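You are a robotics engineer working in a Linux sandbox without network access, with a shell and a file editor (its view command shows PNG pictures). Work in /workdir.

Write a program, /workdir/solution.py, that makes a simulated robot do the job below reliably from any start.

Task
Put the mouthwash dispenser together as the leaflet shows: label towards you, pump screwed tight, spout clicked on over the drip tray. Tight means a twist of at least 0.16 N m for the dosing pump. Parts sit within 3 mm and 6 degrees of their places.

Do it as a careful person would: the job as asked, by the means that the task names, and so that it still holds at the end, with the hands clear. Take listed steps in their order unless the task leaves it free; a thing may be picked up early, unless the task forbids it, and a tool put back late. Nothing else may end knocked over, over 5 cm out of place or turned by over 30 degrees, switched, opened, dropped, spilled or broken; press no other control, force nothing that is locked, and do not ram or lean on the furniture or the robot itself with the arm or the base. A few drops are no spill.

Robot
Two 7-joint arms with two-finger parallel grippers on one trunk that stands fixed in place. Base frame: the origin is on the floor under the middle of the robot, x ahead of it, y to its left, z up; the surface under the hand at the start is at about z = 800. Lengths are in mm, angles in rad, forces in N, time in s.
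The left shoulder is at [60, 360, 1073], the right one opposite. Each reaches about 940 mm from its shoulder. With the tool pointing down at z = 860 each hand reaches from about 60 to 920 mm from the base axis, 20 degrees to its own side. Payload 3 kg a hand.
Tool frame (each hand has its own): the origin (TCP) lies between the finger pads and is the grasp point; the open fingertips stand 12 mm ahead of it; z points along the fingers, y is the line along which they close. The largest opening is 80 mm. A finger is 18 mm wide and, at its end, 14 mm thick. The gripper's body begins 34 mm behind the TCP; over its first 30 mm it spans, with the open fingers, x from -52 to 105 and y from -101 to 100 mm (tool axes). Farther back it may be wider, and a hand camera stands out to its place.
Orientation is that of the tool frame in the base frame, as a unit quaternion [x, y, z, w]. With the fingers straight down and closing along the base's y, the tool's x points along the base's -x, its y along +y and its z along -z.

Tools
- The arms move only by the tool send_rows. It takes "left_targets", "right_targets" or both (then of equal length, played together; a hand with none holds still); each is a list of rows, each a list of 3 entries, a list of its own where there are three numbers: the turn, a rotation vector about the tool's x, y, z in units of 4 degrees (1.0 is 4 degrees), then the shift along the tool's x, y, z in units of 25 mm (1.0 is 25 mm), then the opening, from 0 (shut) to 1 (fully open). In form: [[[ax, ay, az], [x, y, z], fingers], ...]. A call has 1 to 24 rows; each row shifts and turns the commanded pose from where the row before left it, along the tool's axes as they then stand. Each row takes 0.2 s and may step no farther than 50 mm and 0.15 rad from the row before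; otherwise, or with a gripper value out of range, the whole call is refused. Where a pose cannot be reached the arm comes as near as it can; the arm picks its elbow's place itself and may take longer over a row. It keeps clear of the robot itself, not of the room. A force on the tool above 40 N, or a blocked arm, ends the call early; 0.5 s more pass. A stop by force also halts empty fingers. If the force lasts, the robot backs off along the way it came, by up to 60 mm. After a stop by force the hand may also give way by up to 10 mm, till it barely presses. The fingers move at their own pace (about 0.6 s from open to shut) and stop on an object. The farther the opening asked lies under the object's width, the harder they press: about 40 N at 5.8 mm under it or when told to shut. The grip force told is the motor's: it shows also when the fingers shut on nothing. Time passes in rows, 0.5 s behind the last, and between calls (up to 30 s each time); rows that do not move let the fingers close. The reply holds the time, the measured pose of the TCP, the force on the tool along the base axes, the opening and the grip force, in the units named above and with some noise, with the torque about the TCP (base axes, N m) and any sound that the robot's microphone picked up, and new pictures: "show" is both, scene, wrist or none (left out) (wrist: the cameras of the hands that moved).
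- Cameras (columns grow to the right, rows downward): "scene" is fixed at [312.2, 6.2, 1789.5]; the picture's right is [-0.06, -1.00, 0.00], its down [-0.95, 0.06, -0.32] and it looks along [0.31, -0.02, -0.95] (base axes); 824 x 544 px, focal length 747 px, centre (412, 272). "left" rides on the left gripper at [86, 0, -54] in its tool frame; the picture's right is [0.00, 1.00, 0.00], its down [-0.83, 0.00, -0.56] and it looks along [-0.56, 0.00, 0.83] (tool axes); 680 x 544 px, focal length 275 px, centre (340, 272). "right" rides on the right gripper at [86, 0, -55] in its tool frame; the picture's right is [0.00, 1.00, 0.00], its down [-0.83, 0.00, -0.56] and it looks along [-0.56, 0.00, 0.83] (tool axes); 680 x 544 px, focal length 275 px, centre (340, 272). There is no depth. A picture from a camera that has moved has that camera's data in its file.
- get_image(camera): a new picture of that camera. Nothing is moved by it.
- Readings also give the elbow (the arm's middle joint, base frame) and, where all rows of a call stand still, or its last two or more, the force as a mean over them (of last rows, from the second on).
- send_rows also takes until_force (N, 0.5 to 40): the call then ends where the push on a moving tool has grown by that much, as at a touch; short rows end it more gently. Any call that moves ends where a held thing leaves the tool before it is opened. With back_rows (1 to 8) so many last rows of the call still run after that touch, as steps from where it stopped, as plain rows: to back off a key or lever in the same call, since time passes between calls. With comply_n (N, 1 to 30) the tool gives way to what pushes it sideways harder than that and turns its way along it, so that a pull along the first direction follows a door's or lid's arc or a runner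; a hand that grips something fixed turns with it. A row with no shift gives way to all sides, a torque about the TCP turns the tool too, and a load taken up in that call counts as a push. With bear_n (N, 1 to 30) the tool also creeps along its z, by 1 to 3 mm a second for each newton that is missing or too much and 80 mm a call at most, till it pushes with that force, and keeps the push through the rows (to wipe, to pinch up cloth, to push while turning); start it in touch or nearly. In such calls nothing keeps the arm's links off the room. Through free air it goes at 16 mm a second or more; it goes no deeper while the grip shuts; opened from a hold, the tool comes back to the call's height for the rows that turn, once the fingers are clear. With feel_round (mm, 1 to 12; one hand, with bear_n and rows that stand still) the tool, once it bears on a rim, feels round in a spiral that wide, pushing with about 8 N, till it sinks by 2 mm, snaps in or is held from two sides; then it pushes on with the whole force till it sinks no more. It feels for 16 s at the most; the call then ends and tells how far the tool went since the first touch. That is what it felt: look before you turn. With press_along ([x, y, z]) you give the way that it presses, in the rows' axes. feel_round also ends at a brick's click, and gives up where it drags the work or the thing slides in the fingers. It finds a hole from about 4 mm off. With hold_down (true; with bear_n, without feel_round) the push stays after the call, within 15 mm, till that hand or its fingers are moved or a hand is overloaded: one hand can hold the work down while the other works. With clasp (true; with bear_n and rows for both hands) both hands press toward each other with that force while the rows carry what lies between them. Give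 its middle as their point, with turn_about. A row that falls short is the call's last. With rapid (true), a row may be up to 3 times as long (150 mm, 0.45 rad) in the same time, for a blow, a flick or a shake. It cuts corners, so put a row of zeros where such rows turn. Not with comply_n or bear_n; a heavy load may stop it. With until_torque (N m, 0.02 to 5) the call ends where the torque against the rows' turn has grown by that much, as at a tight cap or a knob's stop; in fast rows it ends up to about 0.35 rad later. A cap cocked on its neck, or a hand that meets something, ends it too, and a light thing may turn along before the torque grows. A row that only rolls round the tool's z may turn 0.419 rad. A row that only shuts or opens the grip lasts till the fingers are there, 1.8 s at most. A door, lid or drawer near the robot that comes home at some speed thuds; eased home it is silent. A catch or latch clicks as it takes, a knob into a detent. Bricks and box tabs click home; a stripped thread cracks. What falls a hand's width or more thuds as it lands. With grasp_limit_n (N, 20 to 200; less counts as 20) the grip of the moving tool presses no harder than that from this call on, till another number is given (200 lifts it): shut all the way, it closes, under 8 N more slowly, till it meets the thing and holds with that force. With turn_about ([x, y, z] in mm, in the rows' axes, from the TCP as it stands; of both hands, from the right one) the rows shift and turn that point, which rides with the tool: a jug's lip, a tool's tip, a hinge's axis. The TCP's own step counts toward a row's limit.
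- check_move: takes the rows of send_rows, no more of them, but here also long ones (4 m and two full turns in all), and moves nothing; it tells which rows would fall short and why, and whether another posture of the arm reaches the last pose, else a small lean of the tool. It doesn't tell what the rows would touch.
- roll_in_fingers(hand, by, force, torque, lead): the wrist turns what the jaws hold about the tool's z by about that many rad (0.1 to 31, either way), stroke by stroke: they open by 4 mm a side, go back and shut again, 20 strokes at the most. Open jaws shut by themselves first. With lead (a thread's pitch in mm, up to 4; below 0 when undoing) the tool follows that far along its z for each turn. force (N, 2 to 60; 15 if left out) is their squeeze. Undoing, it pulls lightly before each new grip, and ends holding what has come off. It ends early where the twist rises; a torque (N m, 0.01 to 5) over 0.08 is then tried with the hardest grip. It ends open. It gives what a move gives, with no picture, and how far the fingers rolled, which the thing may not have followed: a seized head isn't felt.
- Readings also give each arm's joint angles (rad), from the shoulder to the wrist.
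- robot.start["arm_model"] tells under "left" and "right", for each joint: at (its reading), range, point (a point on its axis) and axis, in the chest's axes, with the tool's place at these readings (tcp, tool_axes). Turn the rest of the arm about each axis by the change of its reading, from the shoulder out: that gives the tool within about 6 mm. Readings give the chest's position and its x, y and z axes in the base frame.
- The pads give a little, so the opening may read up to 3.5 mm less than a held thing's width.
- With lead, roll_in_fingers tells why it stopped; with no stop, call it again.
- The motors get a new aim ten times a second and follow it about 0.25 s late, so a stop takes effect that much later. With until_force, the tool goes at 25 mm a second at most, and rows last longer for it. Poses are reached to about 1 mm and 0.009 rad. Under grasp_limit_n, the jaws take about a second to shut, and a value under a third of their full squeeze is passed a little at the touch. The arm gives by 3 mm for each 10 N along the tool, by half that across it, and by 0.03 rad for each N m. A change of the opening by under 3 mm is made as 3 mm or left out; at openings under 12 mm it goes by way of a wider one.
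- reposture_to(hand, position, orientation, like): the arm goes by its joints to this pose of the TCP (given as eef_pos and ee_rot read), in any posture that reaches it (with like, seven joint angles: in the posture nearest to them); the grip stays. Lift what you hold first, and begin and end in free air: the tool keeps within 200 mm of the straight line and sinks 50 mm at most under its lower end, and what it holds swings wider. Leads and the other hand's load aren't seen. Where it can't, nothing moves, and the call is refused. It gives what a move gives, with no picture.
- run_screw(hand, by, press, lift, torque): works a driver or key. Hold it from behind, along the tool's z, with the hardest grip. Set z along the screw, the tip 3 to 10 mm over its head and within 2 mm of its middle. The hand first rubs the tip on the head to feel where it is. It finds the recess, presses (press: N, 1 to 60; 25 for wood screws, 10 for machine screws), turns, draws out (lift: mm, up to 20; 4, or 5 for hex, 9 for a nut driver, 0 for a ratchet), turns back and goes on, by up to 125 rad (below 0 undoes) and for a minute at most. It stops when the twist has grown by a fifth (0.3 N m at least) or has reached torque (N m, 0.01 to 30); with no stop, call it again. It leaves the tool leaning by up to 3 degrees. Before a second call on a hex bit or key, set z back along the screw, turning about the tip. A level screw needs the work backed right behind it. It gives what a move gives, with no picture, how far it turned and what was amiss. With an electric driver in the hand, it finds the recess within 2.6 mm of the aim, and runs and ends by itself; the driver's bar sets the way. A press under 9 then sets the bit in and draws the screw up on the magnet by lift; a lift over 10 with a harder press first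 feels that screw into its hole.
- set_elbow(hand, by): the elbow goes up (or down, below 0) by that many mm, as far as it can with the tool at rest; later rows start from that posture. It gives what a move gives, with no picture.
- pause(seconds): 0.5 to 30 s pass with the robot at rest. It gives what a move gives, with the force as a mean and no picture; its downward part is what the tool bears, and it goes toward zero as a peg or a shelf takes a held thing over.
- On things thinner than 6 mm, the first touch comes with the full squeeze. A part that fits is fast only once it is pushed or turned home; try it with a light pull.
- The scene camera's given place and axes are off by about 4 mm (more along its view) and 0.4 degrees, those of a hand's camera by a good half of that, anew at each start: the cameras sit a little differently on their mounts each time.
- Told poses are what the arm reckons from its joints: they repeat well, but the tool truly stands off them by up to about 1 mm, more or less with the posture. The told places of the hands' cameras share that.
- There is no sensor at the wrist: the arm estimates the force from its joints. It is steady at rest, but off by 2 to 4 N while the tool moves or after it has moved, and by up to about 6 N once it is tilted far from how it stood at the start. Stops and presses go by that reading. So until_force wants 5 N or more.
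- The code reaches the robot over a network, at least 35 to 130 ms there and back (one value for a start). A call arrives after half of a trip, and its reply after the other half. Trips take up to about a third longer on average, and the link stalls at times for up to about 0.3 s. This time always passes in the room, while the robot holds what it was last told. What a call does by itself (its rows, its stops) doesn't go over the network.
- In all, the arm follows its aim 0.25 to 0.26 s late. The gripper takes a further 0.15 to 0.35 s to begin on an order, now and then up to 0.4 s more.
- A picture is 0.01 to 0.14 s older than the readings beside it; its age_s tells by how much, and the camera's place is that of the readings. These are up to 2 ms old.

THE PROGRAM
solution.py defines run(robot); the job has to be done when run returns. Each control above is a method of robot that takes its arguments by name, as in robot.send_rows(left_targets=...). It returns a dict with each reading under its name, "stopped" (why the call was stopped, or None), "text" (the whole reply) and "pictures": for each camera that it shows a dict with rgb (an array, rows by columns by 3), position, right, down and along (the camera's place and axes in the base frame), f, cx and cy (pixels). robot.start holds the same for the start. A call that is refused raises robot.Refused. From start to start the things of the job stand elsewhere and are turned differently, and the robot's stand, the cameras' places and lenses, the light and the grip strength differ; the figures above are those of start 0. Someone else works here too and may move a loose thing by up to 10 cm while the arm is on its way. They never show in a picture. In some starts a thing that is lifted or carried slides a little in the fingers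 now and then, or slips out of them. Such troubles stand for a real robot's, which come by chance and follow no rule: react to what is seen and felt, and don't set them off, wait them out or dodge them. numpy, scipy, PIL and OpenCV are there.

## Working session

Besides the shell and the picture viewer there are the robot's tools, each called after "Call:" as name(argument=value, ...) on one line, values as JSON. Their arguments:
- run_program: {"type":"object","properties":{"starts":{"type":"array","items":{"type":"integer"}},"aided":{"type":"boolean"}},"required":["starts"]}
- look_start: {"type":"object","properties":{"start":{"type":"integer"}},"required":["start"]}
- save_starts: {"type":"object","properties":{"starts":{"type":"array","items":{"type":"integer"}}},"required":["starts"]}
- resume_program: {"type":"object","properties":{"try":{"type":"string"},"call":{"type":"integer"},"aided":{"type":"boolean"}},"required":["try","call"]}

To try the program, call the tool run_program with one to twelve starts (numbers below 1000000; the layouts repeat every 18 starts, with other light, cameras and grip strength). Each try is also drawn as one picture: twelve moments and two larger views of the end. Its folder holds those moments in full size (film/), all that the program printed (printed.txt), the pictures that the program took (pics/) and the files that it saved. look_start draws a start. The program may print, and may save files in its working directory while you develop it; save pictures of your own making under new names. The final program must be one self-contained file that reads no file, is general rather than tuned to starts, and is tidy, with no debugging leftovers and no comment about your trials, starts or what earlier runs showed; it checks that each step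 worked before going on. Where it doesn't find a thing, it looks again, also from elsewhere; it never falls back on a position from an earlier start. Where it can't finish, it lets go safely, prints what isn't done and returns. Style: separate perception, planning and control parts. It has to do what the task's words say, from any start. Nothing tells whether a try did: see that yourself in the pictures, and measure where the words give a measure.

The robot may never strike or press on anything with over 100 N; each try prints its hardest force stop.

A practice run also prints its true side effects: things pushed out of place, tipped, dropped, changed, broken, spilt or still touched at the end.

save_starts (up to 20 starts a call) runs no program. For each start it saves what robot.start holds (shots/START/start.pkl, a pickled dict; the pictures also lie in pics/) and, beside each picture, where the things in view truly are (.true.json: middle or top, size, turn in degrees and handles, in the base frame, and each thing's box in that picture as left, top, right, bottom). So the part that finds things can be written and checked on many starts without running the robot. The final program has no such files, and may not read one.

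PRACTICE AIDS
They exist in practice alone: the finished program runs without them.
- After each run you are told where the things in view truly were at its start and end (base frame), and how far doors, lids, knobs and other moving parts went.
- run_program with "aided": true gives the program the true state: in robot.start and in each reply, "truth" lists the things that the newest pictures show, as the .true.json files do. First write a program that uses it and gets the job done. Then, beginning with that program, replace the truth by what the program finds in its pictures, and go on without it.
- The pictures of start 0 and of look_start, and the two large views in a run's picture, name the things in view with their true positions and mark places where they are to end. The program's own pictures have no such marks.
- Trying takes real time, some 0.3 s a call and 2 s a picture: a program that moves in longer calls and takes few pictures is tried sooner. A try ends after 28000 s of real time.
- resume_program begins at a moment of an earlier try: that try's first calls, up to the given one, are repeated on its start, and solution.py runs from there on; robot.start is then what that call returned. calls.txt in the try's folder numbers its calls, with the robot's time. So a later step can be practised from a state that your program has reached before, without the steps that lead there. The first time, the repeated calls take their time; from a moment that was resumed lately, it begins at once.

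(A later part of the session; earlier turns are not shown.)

```bash
cd /workdir && wc -l src/*.py && cat src/a_geometry.py src/b_things.py
```

```text
   244 src/a_geometry.py
   159 src/b_things.py
   371 src/c_vision.py
   354 src/d_scene.py
   379 src/e_planning.py
   138 src/f_control.py
   493 src/g_task.py
  2138 total
"""Assembles the mouthwash dispenser: tray, grate, bottle, pump and spout, in the leaflet's order.

Lengths are in mm, angles in rad, poses are 4x4 matrices in the base frame unless named otherwise.
"""
import collections
import copy
import itertools
from dataclasses import dataclass, field

import cv2
import numpy as np
from scipy.spatial.transform import Rotation

# ======================================================================================
# Geometry
# ======================================================================================

X, Y, Z = np.eye(3)
DEG = np.pi / 180


def unit(v):
    v = np.asarray(v, float)
    return v / np.maximum(np.linalg.norm(v, axis=-1, keepdims=True), 1e-12)


def turn(vector):
    return cv2.Rodrigues(np.asarray(vector, float))[0]


def turn_vector(rot):
    return Rotation.from_matrix(rot).as_rotvec()


def turn_between(a, b):
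    """The smallest rotation that takes direction a to direction b."""
    axis = np.cross(a, b)
    if np.linalg.norm(axis) < 1e-9:
        axis = np.cross(a, X if abs(a[0]) < 0.9 else Y)
    return turn(unit(axis) * angle_between(a, b))


def angle_between(a, b):
    return np.arccos(np.clip(np.dot(unit(a), unit(b)), -1, 1))


def wrap(angle, period=2 * np.pi):
    return (angle + period / 2) % period - period / 2


def pose(position=(0, 0, 0), rot=None):
    out = np.eye(4)
    out[:3, 3] = position
    if rot is not None:
        out[:3, :3] = rot
    return out


def upright(position, yaw=0.0):
    return pose(position, turn(Z * yaw))


def inverse(T):
    return pose(-T[:3, :3].T @ T[:3, 3], T[:3, :3].T)


def carry(T, points):
    return np.asarray(points, float) @ T[:3, :3].T + T[:3, 3]


def shifted(T, by):
    return pose(T[:3, 3] + by, T[:3, :3])


def nudged(T, step, pivot=(0, 0, 0)):
    """T shifted by step[:3] and turned by step[3:] about its own point `pivot`."""
    centre = carry(T, pivot)
    rot = turn(step[3:6])
    return pose(centre + step[:3] + rot @ (T[:3, 3] - centre), rot @ T[:3, :3])


def blend(A, B, share):
    rot = A[:3, :3] @ turn(share * turn_vector(A[:3, :3].T @ B[:3, :3]))
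    return pose(A[:3, 3] + share * (B[:3, 3] - A[:3, 3]), rot)


def apart(A, B):
    """Distance and angle between two poses."""
    cosine = (np.trace(A[:3, :3].T @ B[:3, :3]) - 1) / 2
    return np.linalg.norm(A[:3, 3] - B[:3, 3]), np.arccos(np.clip(cosine, -1, 1))


def yaw_of(T):
    return np.arctan2(T[1, 0] - T[0, 1], T[0, 0] + T[1, 1])


def tilt_of(T):
    return angle_between(T[:3, 2], Z)


def ring(half_x, half_y, z, radius=0.0, centre=(0, 0), steps=0):
    """A level rectangle, anticlockwise, each corner rounded in `steps` facets."""
    points = []
    for k, (sx, sy) in enumerate(((1, 1), (-1, 1), (-1, -1), (1, -1))):
        for a in (k + np.linspace(0, 1, steps + 1)) * np.pi / 2:
            points.append((centre[0] + sx * (half_x - radius) + radius * np.cos(a),
                           centre[1] + sy * (half_y - radius) + radius * np.sin(a), z))
    return np.array(points)


def tower(profile, centre=(0, 0), steps=0):
    """A stack of square rings from (half width, height, corner radius) triples."""
    return np.array([ring(half, half, z, radius, centre, steps) for half, z, radius in profile])


def pillow(half_x, half_y, low, high, fillet, centre=(0, 0)):
    """A box with rounded edges."""
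    slopes = np.linspace(0, np.pi / 2, 4)
    levels = [(low + fillet, a - np.pi / 2) for a in slopes] + [(high - fillet, a) for a in slopes]
    return np.array([ring(half_x - fillet * (1 - np.cos(a)), half_y - fillet * (1 - np.cos(a)),
                          z + fillet * np.sin(a), fillet * np.cos(a) + 0.01, centre, 3) for z, a in levels])


def block(low, high):
    half, centre = np.subtract(high, low) / 2, np.add(high, low) / 2
    return np.array([ring(half[0], half[1], z, centre=centre) for z in (low[2], high[2])])


def lathe(profile, centre=(0, 0), facets=24):
    a = np.arange(facets) * 2 * np.pi / facets
    return np.array([np.c_[centre[0] + r * np.cos(a), centre[1] + r * np.sin(a), np.full(facets, z)]
                     for r, z in profile])


class Shape:
    """A surface made of stacks of rings and drawn lines: its triangles, and points along edges that may show."""

    def __init__(self, stacks, lines=(), pitch=2.0):
        triangles, edges = [np.zeros((0, 3, 3))], [np.zeros((0, 4, 3))]
        for rings in stacks:
            lids = [np.broadcast_to(r.mean(0), r.shape)[None] for r in (rings[0], rings[-1])]
            rings = np.concatenate([lids[0], rings, lids[1]])
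            after = np.roll(rings, -1, 1)
            a, b, c, d = rings[:-1], after[:-1], after[1:], rings[1:]
            normal = unit(np.cross(c - a, d - b))
            triangles += [np.stack(t, 2).reshape(-1, 3, 3) for t in ((a, b, c), (a, c, d))]
            edges.append(np.stack([a[1:], b[1:], normal[:-1], normal[1:]], 2).reshape(-1, 4, 3))
            edges.append(np.stack([a, d, np.roll(normal, 1, 1), normal], 2).reshape(-1, 4, 3))
        triangles, edges = np.concatenate(triangles), np.concatenate(edges)
        area = np.cross(triangles[:, 1] - triangles[:, 0], triangles[:, 2] - triangles[:, 0])
        self.triangles = triangles[np.linalg.norm(area, axis=1) > 1e-3]
        bend = np.sum(edges[:, 2] * edges[:, 3], 1)
        whole = np.linalg.norm(edges[:, 2:], axis=2).min(1) > 0.5
        keep = whole & (bend < 0.9999) & (np.linalg.norm(edges[:, 1] - edges[:, 0], axis=1) > 0.05)
        drawn = np.array([(p, q, n, n) for p, q, n in lines], float).reshape(-1, 4, 3)
        edges = np.concatenate([edges[keep], drawn])
        crease = np.r_[bend[keep] < np.cos(40 * DEG), np.ones(len(drawn), bool)]
        length = np.linalg.norm(edges[:, 1] - edges[:, 0], axis=1)
        count = np.maximum(1, np.round(length / pitch)).astype(int)
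        edge = np.repeat(np.arange(len(edges)), count)
        share = (np.arange(len(edge)) - (np.cumsum(count) - count)[edge] + 0.5) / count[edge]
        self.points = edges[edge, 0] + share[:, None] * (edges[edge, 1] - edges[edge, 0])
        self.tangents = unit(edges[edge, 1] - edges[edge, 0])
        self.normals = edges[edge, 2:]
        self.crease = crease[edge]
        self.lengths = (length / count)[edge]
        self.corners = np.unique(edges[:, :2].reshape(-1, 3).round(3), axis=0)
        self.middle = (self.corners.min(0) + self.corners.max(0)) / 2
        self.radius = np.linalg.norm(self.corners - self.middle, axis=1).max()

    def hides(self, eye, points, slack=0.4):
        """Which of the points lie behind this shape as seen from the eye (all in its frame)."""
        rays = points - eye
        reach = np.linalg.norm(rays, axis=1)
        off_axis = np.linalg.norm(np.cross(rays, self.middle - eye), axis=1) / reach
        near = np.flatnonzero(off_axis < self.radius)
        corners = self.triangles - eye
        spans = np.cross(corners[:, [1, 2, 0]], corners[:, [2, 0, 1]])
        volume = np.sum(spans[:, 0] * corners[:, 0], 1)
        facing = volume < -1e-6
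        spans = (spans[facing] / volume[facing, None, None]).astype(np.float32)
        a, b, c = (spans[:, k] @ rays[near].T.astype(np.float32) for k in range(3))
        inside = (np.minimum(np.minimum(a, b), c) > -1e-6) & (a + b + c > 1 + slack / reach[near])
        hidden = np.zeros(len(points), bool)
        hidden[near] = inside.any(0)
        return hidden

    def showing(self, eye):
        """Indices of the edge points that are outline or crease from the eye, and not hidden."""
        one, other = np.einsum("nkj,nj->kn", self.normals, eye - self.points) / np.linalg.norm(eye - self.middle)
        index = np.flatnonzero(((one > 0) != (other > 0)) | (self.crease & (np.maximum(one, other) > 0.25)))
        return index[~self.hides(eye, self.points[index])]


class Boxes:
    """Solid boxes for keeping clear; the arrays may have leading axes for many poses."""

    def __init__(self, centres, axes, halves):
        self.centres, self.axes, self.halves = centres, axes, halves

    @classmethod
    def spanning(cls, *spans):
        low, high = np.array(spans, float).transpose(1, 0, 2)
        return cls((low + high) / 2, np.tile(np.eye(3), (len(low), 1, 1)), (high - low) / 2)

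    @classmethod
    def cylinder(cls, radius, low, high, centre=(0, 0)):
        half = (radius, radius * np.tan(np.pi / 8), (high - low) / 2)
        axes = np.array([turn(Z * k * np.pi / 4) for k in range(4)])
        return cls(np.tile((*centre, (low + high) / 2), (4, 1)), axes, np.tile(half, (4, 1)))

    def __add__(self, other):
        return Boxes(np.concatenate([self.centres, other.centres], -2),
                     np.concatenate([self.axes, other.axes], -3), np.concatenate([self.halves, other.halves]))

    def at(self, T):
        rot = T[..., None, :3, :3]
        return Boxes((rot @ self.centres[..., None])[..., 0] + T[..., None, :3, 3], rot @ self.axes, self.halves)

    def tops(self, places):
        """The height of the highest box over each place (x, y)."""
        local = np.einsum("...nj,njk->...nk", np.dstack([places, np.zeros(places.shape[:2])])[..., None, :]
                          - self.centres, self.axes)
        faces = [(sign * self.halves - local) / (self.axes[:, 2] + 1e-9) for sign in (1, -1)]
        enter, leave = np.minimum(*faces).max(-1), np.maximum(*faces).min(-1)
        return np.where(leave > enter, leave, 0).max(-1)

    def gap(self, fixed, enough=25.0):
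        """For each pose, a lower bound of the distance to the fixed boxes, `enough` at the most."""
        centres = self.centres.reshape(-1, len(self.halves), 3)
        axes = self.axes.reshape(-1, len(self.halves), 3, 3)
        extent = (np.abs(axes) @ self.halves[..., None])[..., 0]
        fixed_extent = (np.abs(fixed.axes) @ fixed.halves[..., None])[..., 0]
        between = np.abs(centres[:, :, None] - fixed.centres) - extent[:, :, None] - fixed_extent
        n, i, j = np.nonzero(between.max(-1) < enough)
        own, other = axes[n, i].transpose(0, 2, 1), fixed.axes[j].transpose(0, 2, 1)
        crossed = unit(np.cross(own[:, :, None], other[:, None]).reshape(-1, 9, 3))
        ways = np.concatenate([own, other, crossed], 1)
        split = (np.abs(ways @ (fixed.centres[j] - centres[n, i])[..., None])
                 - np.abs(ways @ axes[n, i]) @ self.halves[i, :, None]
                 - np.abs(ways @ fixed.axes[j]) @ fixed.halves[j, :, None])
        gaps = np.full(len(centres), enough)
        np.minimum.at(gaps, n, split.max(axis=(1, 2), initial=-np.inf))
        return gaps


# ======================================================================================
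# The things of the job, each in its own frame with z up as it stands in the dispenser
# ======================================================================================

@dataclass(eq=False)
class Kind:
    name: str
    shape: Shape
    boxes: Boxes
    colour: str = "pale"                                  # teal, green, slate or pale
    rests: list = field(default_factory=lambda: [np.eye(3)])  # how it can lie, the usual way first
    symmetry: int = 1                                     # like positions about z; 0 if it is round
    lookalikes: list = field(default_factory=list)        # own poses that a fit may be taken in by
    overturned: list = field(default_factory=list)        # own poses that look much the same the other way up
    slots: list = field(default_factory=list)             # openings that show from above


def socket(centre_y, inner, top):
    return tower([(inner + 4.1, 14, 0), (inner + 4.1, top, 0), (inner + 2, top, 0),
                  (inner, top - 2, 0), (inner, 14.01, 0)], (0, centre_y))


def walls(inner, outer, low, high, centre_y=0):
    spans = [((-outer, inner, low), (outer, outer, high)), ((-outer, -outer, low), (outer, -inner, high)),
             ((inner, -outer, low), (outer, outer, high)), ((-outer, -outer, low), (-inner, outer, high))]
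    return Boxes.spanning(*spans).at(pose((0, centre_y, 0)))


def tipped(axis, degrees):
    return turn(axis * degrees * DEG)


BOARD_HALF, BOARD_TOP = np.array([135, 290]), 9
RAILS = [((-100, y - 3.8, BOARD_TOP), (-40, y + 3.8, 16)) for y in (-185, -155)]
HOLDER_AT, PEG_AT = (48.5, -229), (80, -60.5)
HOLDER = Shape([lathe([(13, BOARD_TOP), (13, 115), (9.3, 115), (9.3, 20)], HOLDER_AT, 12)], pitch=4)
BOARD = Kind(
    "board",
    Shape([pillow(*BOARD_HALF, 0, BOARD_TOP, 1.5), *(block(*rail) for rail in RAILS),
           lathe([(13, BOARD_TOP), (13, 115), (9.3, 115), (9.3, 20)], HOLDER_AT),
           lathe([(7.8, BOARD_TOP), (7.8, 14), (3.6, 14), (3.6, 23)], PEG_AT, 12)], pitch=6),
    Boxes.spanning(((-135, -290, 0), (135, 290, BOARD_TOP)), *RAILS)
    + Boxes.cylinder(14, 0, 115, HOLDER_AT) + Boxes.cylinder(8, 0, 23, PEG_AT), colour="slate")

# Round the board: the table, the leaflet on its easel, the wall, and the zones where other things are kept.
EASEL = pose((146, 0, 0), tipped(Y, 35))
LEAFLET = Shape([carry(EASEL, block((0, -212, 0), (2, 212, 330)))], pitch=50)
SURROUNDINGS = (
    Boxes.spanning(((-500, -900, -50), (400, 900, 0)), ((335, -900, 0), (400, 900, 900)),
                   ((140, 245, 0), (400, 420, 150)), ((-5, 420, 0), (160, 900, 100)),
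                   ((160, 420, 0), (400, 900, 275)), ((210, -375, 0), (400, -245, 118)),
                   ((135, -900, 0), (400, -380, 72)))
    + Boxes.spanning(((0, -212, 0), (200, 212, 330))).at(EASEL))

STAND = Kind(
    "stand",
    Shape([pillow(42, 78, 0, 14, 3.5), socket(36, 26.7, 42), socket(-36, 28.7, 20)], pitch=4),
    Boxes.spanning(((-42, -78, 0), (42, 78, 14))) + walls(26.7, 30.8, 14, 42, 36) + walls(28.7, 32.8, 14, 20, -36))

POSTS = [(np.minimum(a, b), np.maximum(a, b)) for a, b in
         (((24.8 * x, 24.8 * y, 4), (18.2 * x, 18.2 * y, 15)) for x in (1, -1) for y in (1, -1))]
TRAY = Kind(
    "tray",
    Shape([tower([(26.9, 0, 0.1), (27.9, 1, 1), (27.9, 21, 1), (27.6, 21.7, 0.7), (26.9, 22, 0.1),
                  (25.3, 22, 0.01), (24.8, 21.5, 0.01), (24.8, 4, 0.01)], steps=2),
           *(block(*post) for post in POSTS)]),
    Boxes.spanning(((-28, -28, 0), (28, 28, 4)), *POSTS) + walls(24.8, 28, 0, 22),
    colour="teal", symmetry=4, rests=[np.eye(3), tipped(Y, 180), tipped(Y, 90)])

SLOTS = [np.array([(-17.8, y - 1.1, 2.8), (15.8, y - 1.1, 2.8), (15.8, y + 1.1, 2.8), (-17.8, y + 1.1, 2.8)])
         for y in range(-18, 19, 6)]
PLATE, TAB = ((-24.4, -24.4, 0), (24.4, 24.4, 2.8)), ((19.6, -12, 2.8), (22.2, 12, 22))
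GRATE = Kind(
    "grate",
    Shape([block(*PLATE), block(*TAB)], [(slot[k - 1] - depth * Z, slot[k] - depth * Z, face) for slot in SLOTS
                                         for k in range(4) for depth, face in ((0, Z), (2.8, -Z))]),
    Boxes.spanning(PLATE, TAB),
    rests=[np.eye(3), tipped(Y, 156.5), tipped(Y, 96.5)], slots=SLOTS,
    lookalikes=[*(pose(shift) for shift in (6 * Y, -6 * Y, 2.5 * X, -2.5 * X)), upright((-2, 0, 0), np.pi)],
    overturned=[pose((0, 0, 2.8), tipped(X, 180))])

LABEL = np.array([(-26, y, z) for y in np.linspace(-13, 13, 5) for z in np.linspace(48, 72, 5)])
BOTTLE = Kind(
    "bottle",
    Shape([tower([(22.6, 0, 4.5), (25.6, 3, 7.5), (25.6, 83.7, 7.5), (24.5, 87.2, 10.6), (12.1, 97.5, 10.2)], steps=4),
           lathe([(13.8, 92), (13.8, 112.4), (12.8, 113.4), (10, 113.4), (10, 97.6)])], pitch=3),
    Boxes.spanning(((-26, -26, 0), (26, 26, 88)), ((-19, -19, 88), (19, 19, 94))) + Boxes.cylinder(13.8, 94, 113),
    colour="green", symmetry=4, rests=[np.eye(3), tipped(Y, 90)])

PUMP = Kind(
    "pump",
    Shape([lathe([(2.6, 0), (2.6, 53.5), (8.1, 65.5), (8.1, 102), (15.2, 102), (15.2, 88), (17.7, 88),
                  (17.7, 105), (7, 105), (7, 114), (4, 114), (4, 124)], facets=20)]),
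    Boxes.spanning(((-2.6, -2.6, 0), (2.6, 2.6, 54)), ((-7, -7, 54), (7, 7, 114)), ((-4, -4, 114), (4, 4, 124)))
    + Boxes.cylinder(17.5, 88, 105),
    symmetry=0, rests=[tipped(Y, 80.3), tipped(Y, 87), tipped(Y, 74)])

BORE = lathe([(4.3, 0)], facets=12)[0]
SPOUT = Kind(
    "spout",
    Shape([lathe([(8, 0), (8, 11), (15, 11), (15, 20.5), (13.5, 22)]), pillow(30, 5.1, 14, 20, 1.2, (40, 0)),
           lathe([(2.6, 7), (2.6, 14.1)], (65, 0), 8)], [(BORE[k - 1], BORE[k], -Z) for k in range(len(BORE))]),
    Boxes.spanning(((-7, -7, 0), (7, 7, 11)), ((12, -5, 14), (70, 5, 20)), ((62, -3, 7), (68, 3, 14)))
    + Boxes.cylinder(15, 11, 22),
    colour="teal",
    rests=[tipped(Y, 7), tipped(Y, 181), *(tipped(Y, 8) @ tipped(X, roll) for roll in (58, -58, 90, -90))],
    lookalikes=[nudged(np.eye(4), (0, 0, 0, *(axis * 8 * DEG)), (0, 0, 17)) for axis in (X, -X, Y, -Y)])

PARTS = [TRAY, GRATE, BOTTLE, PUMP, SPOUT]

# Each part's seat: what it sits on, and its place in the frame of that.
SEATS = {TRAY: (STAND, (0, -36, 14)), GRATE: (TRAY, (0, 0, 15)), BOTTLE: (STAND, (0, 36, 14)),
         PUMP: (BOTTLE, (0, 0, 11)), SPOUT: (PUMP, (0, 0, 114))}
THREAD_PITCH, THREAD_LENGTH = 3.0, 6.0

# The hand, in the tool frame. A finger is given as it stands when the hand is shut.
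FULL_OPENING = 80.0
FINGER = Shape([np.array([ring(half, (outer - inner) / 2, z, centre=(0, (outer + inner) / 2)) for half, inner, outer, z
                          in ((12, 6, 29, -36), (10.5, 4, 17, -10), (10, -0.8, 16, -8), (10, -0.8, 15, 13))])])
PAD_OUTLINE = np.array([[(9.45, 2.5, 8.95), (9.45, 9, 8.95)], [(9.45, 9, 8.95), (9.45, 9, -5.85)],
                        [(9.45, 8, -5.85), (-7.6, 8, -5.85)], [(-7.6, 8, -5.85), (-7.6, 1, -5.85)]])
PALM = Shape([block((-19, -104, -100), (19, 104, -33))], pitch=50)
FINGER_BOXES = Boxes.spanning(((-9, 0, -9), (9, 14.5, 12)), ((-10, 4, -20), (10, 21, -9)),
                              ((-11, 8, -34), (11, 27, -20)))
HAND_BOXES = Boxes.spanning(((-23, -103, -64), (23, 102, -34)), ((-32, -105, -150), (32, 102, -64)),
                            ((-52, -17, -84), (-23, 17, -44)), ((74, -17, -82), (108, 17, -44)),
                            ((23, -8, -108), (80, 8, -66)), ((-46, -46, -260), (46, 46, -100)))


def finger_poses(opening):
    return [upright((0, opening / 2, 0)), upright((0, -opening / 2, 0), np.pi)]


def pads(opening):
    """The edges of the two dark finger pads that a hand's camera sees."""
    return Shape([], [(*(line + Y * opening / 2) * (1, side, 1), X) for line in PAD_OUTLINE for side in (1, -1)], 0.7)


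def finger_boxes(opening):
    one, other = finger_poses(opening)
    return FINGER_BOXES.at(one) + FINGER_BOXES.at(other)


def attitudes(kind, step):
    """Every way a thing can be tipped, one step apart, but for those that look the same."""
    span, rots = 2 * np.pi / kind.symmetry if kind.symmetry else 0, []
    for slope in np.arange(0, np.pi, step):
        count = max(1, round(span * np.sin(slope) / step))
        rots += [turn(Y * slope) @ turn(Z * span * k / count) for k in range(count)]
    return rots


def resting(kind, rot, place, floor):
    """The pose of a thing so turned, with its middle over the place and its lowest point on the floor."""
    position = np.r_[place[:2], 0] - rot @ kind.shape.middle
    position[2] = floor - (kind.shape.corners @ rot[2]).min()
    return pose(position, rot)
```

```bash
cd /workdir && cat src/c_vision.py
```

```text
# ======================================================================================
# Perception: fitting known shapes to the pictures of the hand cameras
# ======================================================================================

class Lens:
    """Where a hand's camera sits in the tool frame: as told, and as found by calibration."""

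    def __init__(self, told):
        self.told = self.mount = told
        self.quality = 0.0

    def calibrate(self, view, opening):
        """Finds the mount from where the finger pads show in a view, unless an earlier view showed them better."""
        view, shape = copy.copy(view), pads(opening)
        view.covers, view.lens = [], Lens(self.told)
        guesses = search(shape, [view.tool], lattice((9, 8, 9), 0.8, view.tool[:3, :3]), [view], (), 0.5, 3, 2.0)
        for T in guesses:
            T = fit(shape, T, [view], (3, 3, 3, 1e-4, 1e-4, 1e-4))
            quality = view.edge_agreement(view.edges(shape, T))
            if quality > max(self.quality, 0.4):
                self.mount, self.quality = inverse(T) @ view.tool @ self.told, quality


def camera_pose(picture):
    u, _, vt = np.linalg.svd(np.array([picture["right"], picture["down"], picture["along"]], float).T)
    return pose(picture["position"], u @ vt)


def soft(value, low, high):
    return np.clip((value - low) / (high - low), 0, 1)


class View:
    """A hand camera's picture, with the tool pose and the opening at which it was taken."""

    def __init__(self, picture, tcp, opening, lens):
        self.lens, self.focal = lens, float(picture["f"])
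        self.centre = np.array([picture["cx"], picture["cy"]]) - 0.5
        self.tool = pose(tcp, camera_pose(picture)[:3, :3] @ lens.told[:3, :3].T)
        self.covers = [(PALM, self.tool)] + [(FINGER, self.tool @ T) for T in finger_poses(opening)]
        self.rgb = np.asarray(picture["rgb"])[..., :3]
        self.size = np.array(self.rgb.shape[1::-1])
        level = np.log(cv2.GaussianBlur(self.rgb.astype(np.float32), (0, 0), 0.7) + 20)
        self.features = np.dstack([level.mean(2), level[..., 0] - level[..., 1], level[..., 2] - level[..., 1]])
        steps = np.linalg.norm(self.features[::4, 2:] - self.features[::4, :-2], axis=2) / 2
        self.faint = 0.012 + 1.5 * float(np.median(steps))
        self.heed = np.ones(self.rgb.shape[:2], np.float32)   # how much an edge counts at each pixel

    def discounting(self, things):
        """A copy of the view in which the edges that belong to these known things count for little."""
        view = copy.copy(self)
        view.heed = self.heed.copy()
        for shape, T in things:
            edges = self.edges(shape, T, things)
            miss, strength = self.match(edges, 1.0)
            found = edges.pixels + miss[:, None] * edges.normals
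            along = edges.normals[:, ::-1] * (0.5, -0.5) * edges.lengths[:, None]
            lines = np.stack([found - along, found + along], 1)[(strength > 0.3) & (np.abs(miss) < 2)]
            cv2.polylines(view.heed, np.round(lines * 8).astype(np.int32), False, 0.3, 3, shift=3)
        return view

    @property
    def camera(self):
        return self.tool @ self.lens.mount

    def project(self, points):
        """Pixels and depths of points in the base frame."""
        local = carry(inverse(self.camera), points)
        depth = local[..., 2]
        return local[..., :2] / np.maximum(depth, 1)[..., None] * self.focal + self.centre, depth

    def sees(self, points, covers=()):
        pixels, depth = self.project(points)
        seen = (depth > 20) & (pixels > 3).all(1) & (pixels < self.size - 4).all(1)
        for shape, T in [*self.covers, *covers]:
            local = inverse(T)
            seen[seen] = ~shape.hides(carry(local, self.camera[:3, 3]), carry(local, points[seen]))
        return seen

    def colour_map(self, colour):
        """How much each pixel looks like a teal, green, slate or pale thing."""
        light, red, blue = cv2.split(self.features)
        if colour == "teal":
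            return soft(-red - 0.7 * blue, 0.0, 0.12) * soft(blue - red / 4, -0.02, 0.06)
        if colour == "green":
            return soft(-red - 0.7 * blue, 0.0, 0.12) * soft(red / 4 - blue, -0.2, -0.1)
        if colour == "slate":
            return soft(blue - red, 0.0, 0.28)
        return light - (red + blue) / 3 + np.minimum(np.minimum(red, blue), 0)

    def edges(self, shape, T, covers=()):
        """The edge points of a shape that this view should show."""
        index = shape.showing(carry(inverse(T), self.camera[:3, 3]))
        points = carry(T, shape.points[index])
        seen = self.sees(points, covers)
        index, points = index[seen], points[seen]
        pixels = self.project(points)[0]
        along = (self.project(points + 0.1 * shape.tangents[index] @ T[:3, :3].T)[0] - pixels) * 10
        spans = shape.lengths[index]
        return Edges(points, pixels, unit(along) @ np.array([[0, 1], [-1, 0]]),
                     np.linalg.norm(along, axis=1) * spans, spans)

    def match(self, edges, spread):
        """Offset to the likeliest picture edge across each model edge, and that edge's strength from 0 to 1."""
        if not len(edges.points):
            return np.zeros(0), np.zeros(0)
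        reach = np.ceil(2 * spread + 2)
        offsets = np.arange(-reach, reach + 0.1, 0.5)
        line = edges.pixels[:, None] + offsets[:, None] * edges.normals[:, None]
        along = edges.normals[:, None, ::-1] * (1.5, -1.5)
        left, middle, right = (cv2.remap(self.features, (line + k * along).astype(np.float32), None, cv2.INTER_CUBIC,
                                         borderMode=cv2.BORDER_REPLICATE) for k in (-1, 0, 1))
        profile = (left + middle + right) / 3
        slope = np.linalg.norm(profile[:, 2:] - profile[:, :-2], axis=2)
        askew = np.linalg.norm(right - left, axis=2)[:, 2:-2] / 3
        before, peak, after, offsets = slope[:, :-2], slope[:, 1:-1], slope[:, 2:], offsets[2:-2]
        strength = peak ** 2 / (peak ** 2 + self.faint ** 2 + 4 * askew ** 2) * ((peak >= before) & (peak > after))
        strength *= cv2.remap(self.heed, line[:, 2:-2].astype(np.float32), None, cv2.INTER_NEAREST)
        rows = np.arange(len(peak))
        best = np.argmax(strength * np.sqrt(peak) * np.exp(-offsets ** 2 / (2 * spread ** 2)), axis=1)
        before, peak, after = before[rows, best], peak[rows, best], after[rows, best]
        fine = 0.5 * (before - after) / np.minimum(before - 2 * peak + after, -1e-9)
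        return offsets[best] + 0.5 * np.clip(fine, -0.5, 0.5), strength[rows, best]

    def edge_agreement(self, edges):
        """How much of the model edges' length lies on picture edges, from 0 to 1."""
        miss, strength = self.match(edges, 1.0)
        return np.sum(edges.lengths * strength * np.exp(-(miss / 1.3) ** 2)) / max(edges.lengths.sum(), 1)

    def colour_agreement(self, kind, T, covers):
        """Overlap between a coloured thing's silhouette and the pixels of its colour, from 0 to 1."""
        triangles, depth = self.project(carry(T, kind.shape.triangles))
        low = np.clip(triangles.min(axis=(0, 1)) - 8, 0, self.size - 1).astype(int)
        high = np.clip(triangles.max(axis=(0, 1)) + 8, low + 1, self.size).astype(int)
        silhouette = np.zeros((high - low)[::-1], np.uint8)
        for corners in np.round((triangles[depth.min(1) > 10] - low) * 8).astype(np.int32):
            cv2.fillConvexPoly(silhouette, corners, 1, shift=3)
        near = cv2.dilate(silhouette, np.ones((13, 13), np.uint8))
        rows, columns = (k[::3] for k in np.nonzero(near))
        rays = np.c_[(np.c_[columns, rows] + low - self.centre) / self.focal, np.ones(len(rows))]
        seen = self.sees(carry(self.camera, rays * self.project(carry(T, kind.shape.middle))[1]), covers)
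        inside = silhouette[rows, columns][seen]
        found = self.colour_map(kind.colour)[rows + low[1], columns + low[0]][seen]
        return np.sum(inside * found) / max(np.sum(np.maximum(inside, found)), 1)


@dataclass
class Edges:
    points: np.ndarray
    pixels: np.ndarray
    normals: np.ndarray
    lengths: np.ndarray   # how much of an edge each point stands for: in pixels,
    spans: np.ndarray     # and in mm


def pixel_rates(view, edges):
    """How fast each edge point moves across its edge in the picture as it moves in the base frame."""
    local = carry(inverse(view.camera), edges.points)
    slant = -np.sum(edges.normals * local[:, :2], 1) / local[:, 2]
    return np.c_[edges.normals, slant] * (view.focal / local[:, 2:]) @ view.camera[:3, :3].T


def edge_equations(view, shape, T, covers, spread):
    """For each edge point: its miss in pixels, its weight, and how the shape's shift and turn would change the miss;
    then the same for a turn of the camera about the TCP."""
    edges = view.edges(shape, T, covers)
    miss, strength = view.match(edges, spread)
    shift = pixel_rates(view, edges)
    own = np.c_[shift, np.cross(edges.points - carry(T, shape.middle), shift)]
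    camera = np.cross(shift, edges.points - view.tool[:3, 3]) @ view.tool[:3, :3]
    return miss, 0.3 * strength * np.minimum(edges.lengths / 4, 1), own, camera


def robust_step(rates, misses, weights, stiffness, moved, spread):
    """The step that best removes the misses, heeding wild ones little and the way moved so far as a spring."""
    step = np.zeros(len(moved))
    for _ in range(5):
        trusted = rates.T * (weights / (1 + ((misses - rates @ step) / (0.7 * spread)) ** 2) ** 2)
        step = np.linalg.solve(trusted @ rates + stiffness, trusted @ misses - stiffness @ moved)
    return step


def fit(shape, T, views, leeway, covers=(), axes=np.eye(3), spreads=(3, 2, 1.5, 1, 1)):
    """Moves a shape till its edges lie on the pictures' edges; the leeway (mm, rad) is given in these axes."""
    both = np.kron(np.eye(2), axes)
    stiffness, moved = both @ np.diag(np.asarray(leeway, float) ** -2) @ both.T, np.zeros(6)
    for spread in spreads:
        misses, weights, rates, _ = map(np.concatenate, zip(*(edge_equations(view, shape, T, covers, spread)
                                                              for view in views)))
        step = robust_step(rates, misses, weights, stiffness, moved, spread)
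        moved += step
        T = nudged(T, step, shape.middle)
    return T


def fit_with_lenses(shapes, poses, views, leeway):
    """Like `fit`, for several shapes at once, and turning each camera about its TCP as well."""
    lenses, poses = list(dict.fromkeys(view.lens for view in views)), list(poses)
    stiffness = np.diag(np.r_[np.tile(leeway, len(shapes)), np.full(3 * len(lenses), 0.005)] ** -2.0)
    moved = np.zeros(len(stiffness))
    for spread in (3, 2, 2, 1.5, 1.5, 1, 1, 1):
        equations = []
        for (shape, T), view in itertools.product(zip(shapes, poses), views):
            miss, weight, own, camera = edge_equations(view, shape, T, (), spread)
            equations.append((np.hstack([own * (other is shape) for other in shapes]
                                        + [camera * (lens is view.lens) for lens in lenses]), miss, weight))
        step = robust_step(*map(np.concatenate, zip(*equations)), stiffness, moved, spread)
        moved += step
        poses = [nudged(T, step[6 * k:6 * k + 6], shape.middle) for k, (shape, T) in enumerate(zip(shapes, poses))]
        for lens, vector in zip(lenses, step[6 * len(shapes):].reshape(-1, 3)):
            lens.mount = pose(rot=turn(vector)) @ lens.mount
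    return poses


def agreement(kind, T, views, covers=()):
    """How well the pictures bear out a pose, from 0 to 1; None if they would show too little of the thing."""
    scores, weights = [], []
    for view in views:
        edges = view.edges(kind.shape, T, covers)
        if edges.lengths.sum() < 60:
            continue
        score = view.edge_agreement(edges)
        if kind.colour in ("teal", "green"):
            score = np.sqrt(score * view.colour_agreement(kind, T, covers))
        scores.append(score)
        weights.append(edges.lengths.sum())
    return np.average(scores, weights=weights) if scores else None


class EdgeMap:
    """Edge strength by direction round a point of the room, at about one pixel for each `grain` mm."""

    DIRECTIONS = 8

    def __init__(self, view, centre, radius, grain):
        pixel, depth = view.project(centre)
        native = view.focal / max(depth, 40)
        self.view, self.scale = view, min(1.0, 1 / (native * grain))
        self.low = np.clip(pixel - 2 * radius * native, 0, view.size - 40).astype(int)
        high = np.clip(pixel + 2 * radius * native, self.low + 40, view.size).astype(int)
        patch, heed = (cv2.resize(image[self.low[1]:high[1], self.low[0]:high[0]], None, fx=self.scale, fy=self.scale,
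                                  interpolation=cv2.INTER_AREA) for image in (view.features, view.heed))
        gx, gy = (cv2.Sobel(patch, -1, k, 1 - k, scale=1 / 8) for k in (1, 0))
        xx, yy, xy = np.sum(gx * gx, 2), np.sum(gy * gy, 2), np.sum(gx * gy, 2)
        energy = xx + yy + 1e-9
        strength = cv2.erode(heed, None) * energy / (energy + (2 * view.faint) ** 2)
        maps = []
        for angle in np.arange(self.DIRECTIONS) * 2 * np.pi / self.DIRECTIONS:
            aligned = np.maximum(((xx - yy) * np.cos(angle) + 2 * xy * np.sin(angle)) / energy, 0)
            response = (strength * aligned ** 2).astype(np.float32)
            maps.append(np.pad(0.6 * cv2.dilate(response, None) + 0.4 * response, 1))
        self.maps = np.array(maps)

    def score(self, edges, shifts):
        """For each shift of the edges: the edge length found in the picture, and the length looked for."""
        every = slice(None, None, len(edges.points) // 150 + 1)
        pixels = self.view.project(edges.points[every] + shifts[:, None])[0]
        cells = np.clip((pixels - self.low + 0.5) * self.scale + 1, 0, np.array(self.maps.shape[:0:-1]) - 1).astype(int)
        slant = np.arctan2(edges.normals[every, 1], edges.normals[every, 0])
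        direction = np.round(slant / np.pi * self.DIRECTIONS).astype(int) % self.DIRECTIONS
        return self.maps[direction, cells[..., 1], cells[..., 0]] @ edges.lengths[every], edges.lengths[every].sum()


def search(shape, poses, shifts, views, covers=(), grain=1.0, count=3, distinct=10.0):
    """Of all the poses under all (or their own) shifts, the few distinct ones whose edges the pictures show best."""
    centre = np.mean([carry(T, shape.middle) for T in poses], axis=0)
    maps = [EdgeMap(view, centre, shape.radius + np.abs(shifts).max(), grain) for view in views]
    shifts, scores = np.broadcast_to(shifts, (len(poses), *np.shape(shifts)[-2:])), []
    for T, own in zip(poses, shifts):
        found, sought = zip(*(m.score(m.view.edges(shape, T, covers), own) for m in maps))
        scores.append(np.sum(found, axis=0) / (np.sum(sought) + 30 * len(maps)))
    scores, best, probes = np.array(scores), [], np.full((1, 8, 3), np.inf)
    box = block(shape.corners.min(0), shape.corners.max(0)).reshape(8, 3)
    for k, j in zip(*np.unravel_index(np.argsort(-scores, axis=None)[:150 * count], scores.shape)):
        T = shifted(poses[k], shifts[k, j])
        if len(best) < count and np.abs(carry(T, box) - probes).max(axis=(1, 2)).min() > distinct:
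            best, probes = [*best, T], np.r_[probes, [carry(T, box)]]
    return best


def lattice(reaches, step, axes=np.eye(3)):
    """Shifts one step apart, out to these reaches along the axes."""
    return np.array(list(itertools.product(*(np.arange(-(r // step), r // step + 1) for r in reaches)))) * step @ axes.T


def best_fit(kind, guesses, views, leeway, covers=(), axes=np.eye(3)):
    """Fits each guess, then the best one's lookalikes; gives the best pose and its agreement."""
    def settle(T):
        T = fit(kind.shape, T, views, leeway, covers, axes)
        return T, agreement(kind, T, views, covers) or 0.0

    best = max(map(settle, guesses), key=lambda result: result[1])
    for _ in range(5 if kind.lookalikes else 0):
        rival = max((settle(best[0] @ T) for T in kind.lookalikes), key=lambda result: result[1])
        if rival[1] <= best[1] + 0.005:
            break
        best = rival
    return best


def refit(kind, expected, view, snug, free, covers, axes=np.eye(3)):
    """A pose close to the expected one and its agreement, unless a pose farther off fits the view clearly better."""
    T = fit(kind.shape, expected, [view], snug, covers, axes)
    score = agreement(kind, T, [view], covers) or 0.0
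    guesses = search(kind.shape, [expected], lattice(free[:3], 1.0, axes), [view], covers, 0.5, 3, 2.0)
    rival = best_fit(kind, [expected, *guesses], [view], free, covers, axes)
    margin = max(0.06, 60 / (view.edges(kind.shape, T, covers).lengths.sum() + 1))
    return rival if rival[1] > score + margin else (T, score)


def footprint(kind, cell):
    """A thing as it usually lies, seen from straight above: 1 on it, 0 round it and in its slots."""
    half = int((kind.shape.radius + 14) / cell)
    image = np.zeros((2 * half + 1,) * 2, np.float32)
    for polygons, value in ((kind.shape.triangles, 1), (kind.slots, 0)):
        for corners in polygons:
            flat = (corners - kind.shape.middle) @ kind.rests[0][:2].T / cell + half
            cv2.fillConvexPoly(image, np.round(flat * 16).astype(np.int32), value, shift=4)
    return image


def contrast(image, reach):
    return image - cv2.GaussianBlur(image, (0, 0), reach)


def blob_filter(image, margin):
    """A filter that is positive on a footprint and negative round it."""
    around = cv2.dilate(image, cv2.getStructuringElement(cv2.MORPH_ELLIPSE, (2 * margin + 1,) * 2)) - image
    return image / image.sum() - around / around.sum()


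def level_grid(centre, half, cell, height):
    xs, ys = (np.arange(c - h, c + h, cell) for c, h in zip(centre, half))
    return np.stack([*np.meshgrid(xs, ys), np.full((len(ys), len(xs)), height)], -1)


def from_above(view, colour, ground, known=()):
    """A view's colour map laid onto a level grid, and how well the view shows each cell past the known shapes."""
    pixels, depth = view.project(ground)
    pixels = pixels.astype(np.float32)
    free = np.ones(view.rgb.shape[:2], np.float32)
    for shape, T in [*view.covers, *known]:
        corners, distance = view.project(carry(T, shape.corners))
        if distance.max() > 5:
            cv2.fillConvexPoly(free, cv2.convexHull(np.clip(corners, -9999, 9999).astype(np.int32)), 0)
    seen = cv2.remap(cv2.erode(free, np.ones((5, 5))), pixels, None, cv2.INTER_NEAREST) * (depth > 20)
    flat = cv2.remap(view.colour_map(colour), pixels, None, cv2.INTER_LINEAR, borderMode=cv2.BORDER_REPLICATE)
    return flat, (seen * np.minimum(1, 300 / np.maximum(depth, 1)) ** 2).astype(np.float32)


def likeness(flat, kernel, yaws):
    """For each cell of a map from above: how well the filter fits there, and at which yaw."""
    hub = ((len(kernel) - 1) / 2,) * 2
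    best, best_yaw = np.zeros_like(flat), np.zeros_like(flat)
    for yaw in yaws:
        turned = cv2.warpAffine(kernel, cv2.getRotationMatrix2D(hub, -yaw / DEG, 1), kernel.shape)
        response = cv2.filter2D(flat, -1, turned - turned.mean(), borderType=cv2.BORDER_REPLICATE)
        best_yaw[response > best] = yaw
        best = np.maximum(best, response)
    return best, best_yaw


def peaks(response, ground, count):
    """The cells of the highest separate peaks."""
    response, found = response.copy(), []
    while len(found) < count and response.max() > 0.01:
        found.append(np.unravel_index(np.argmax(response), response.shape))
        response[np.linalg.norm(ground - ground[found[-1]], axis=2) < 35] = 0
    return found
```

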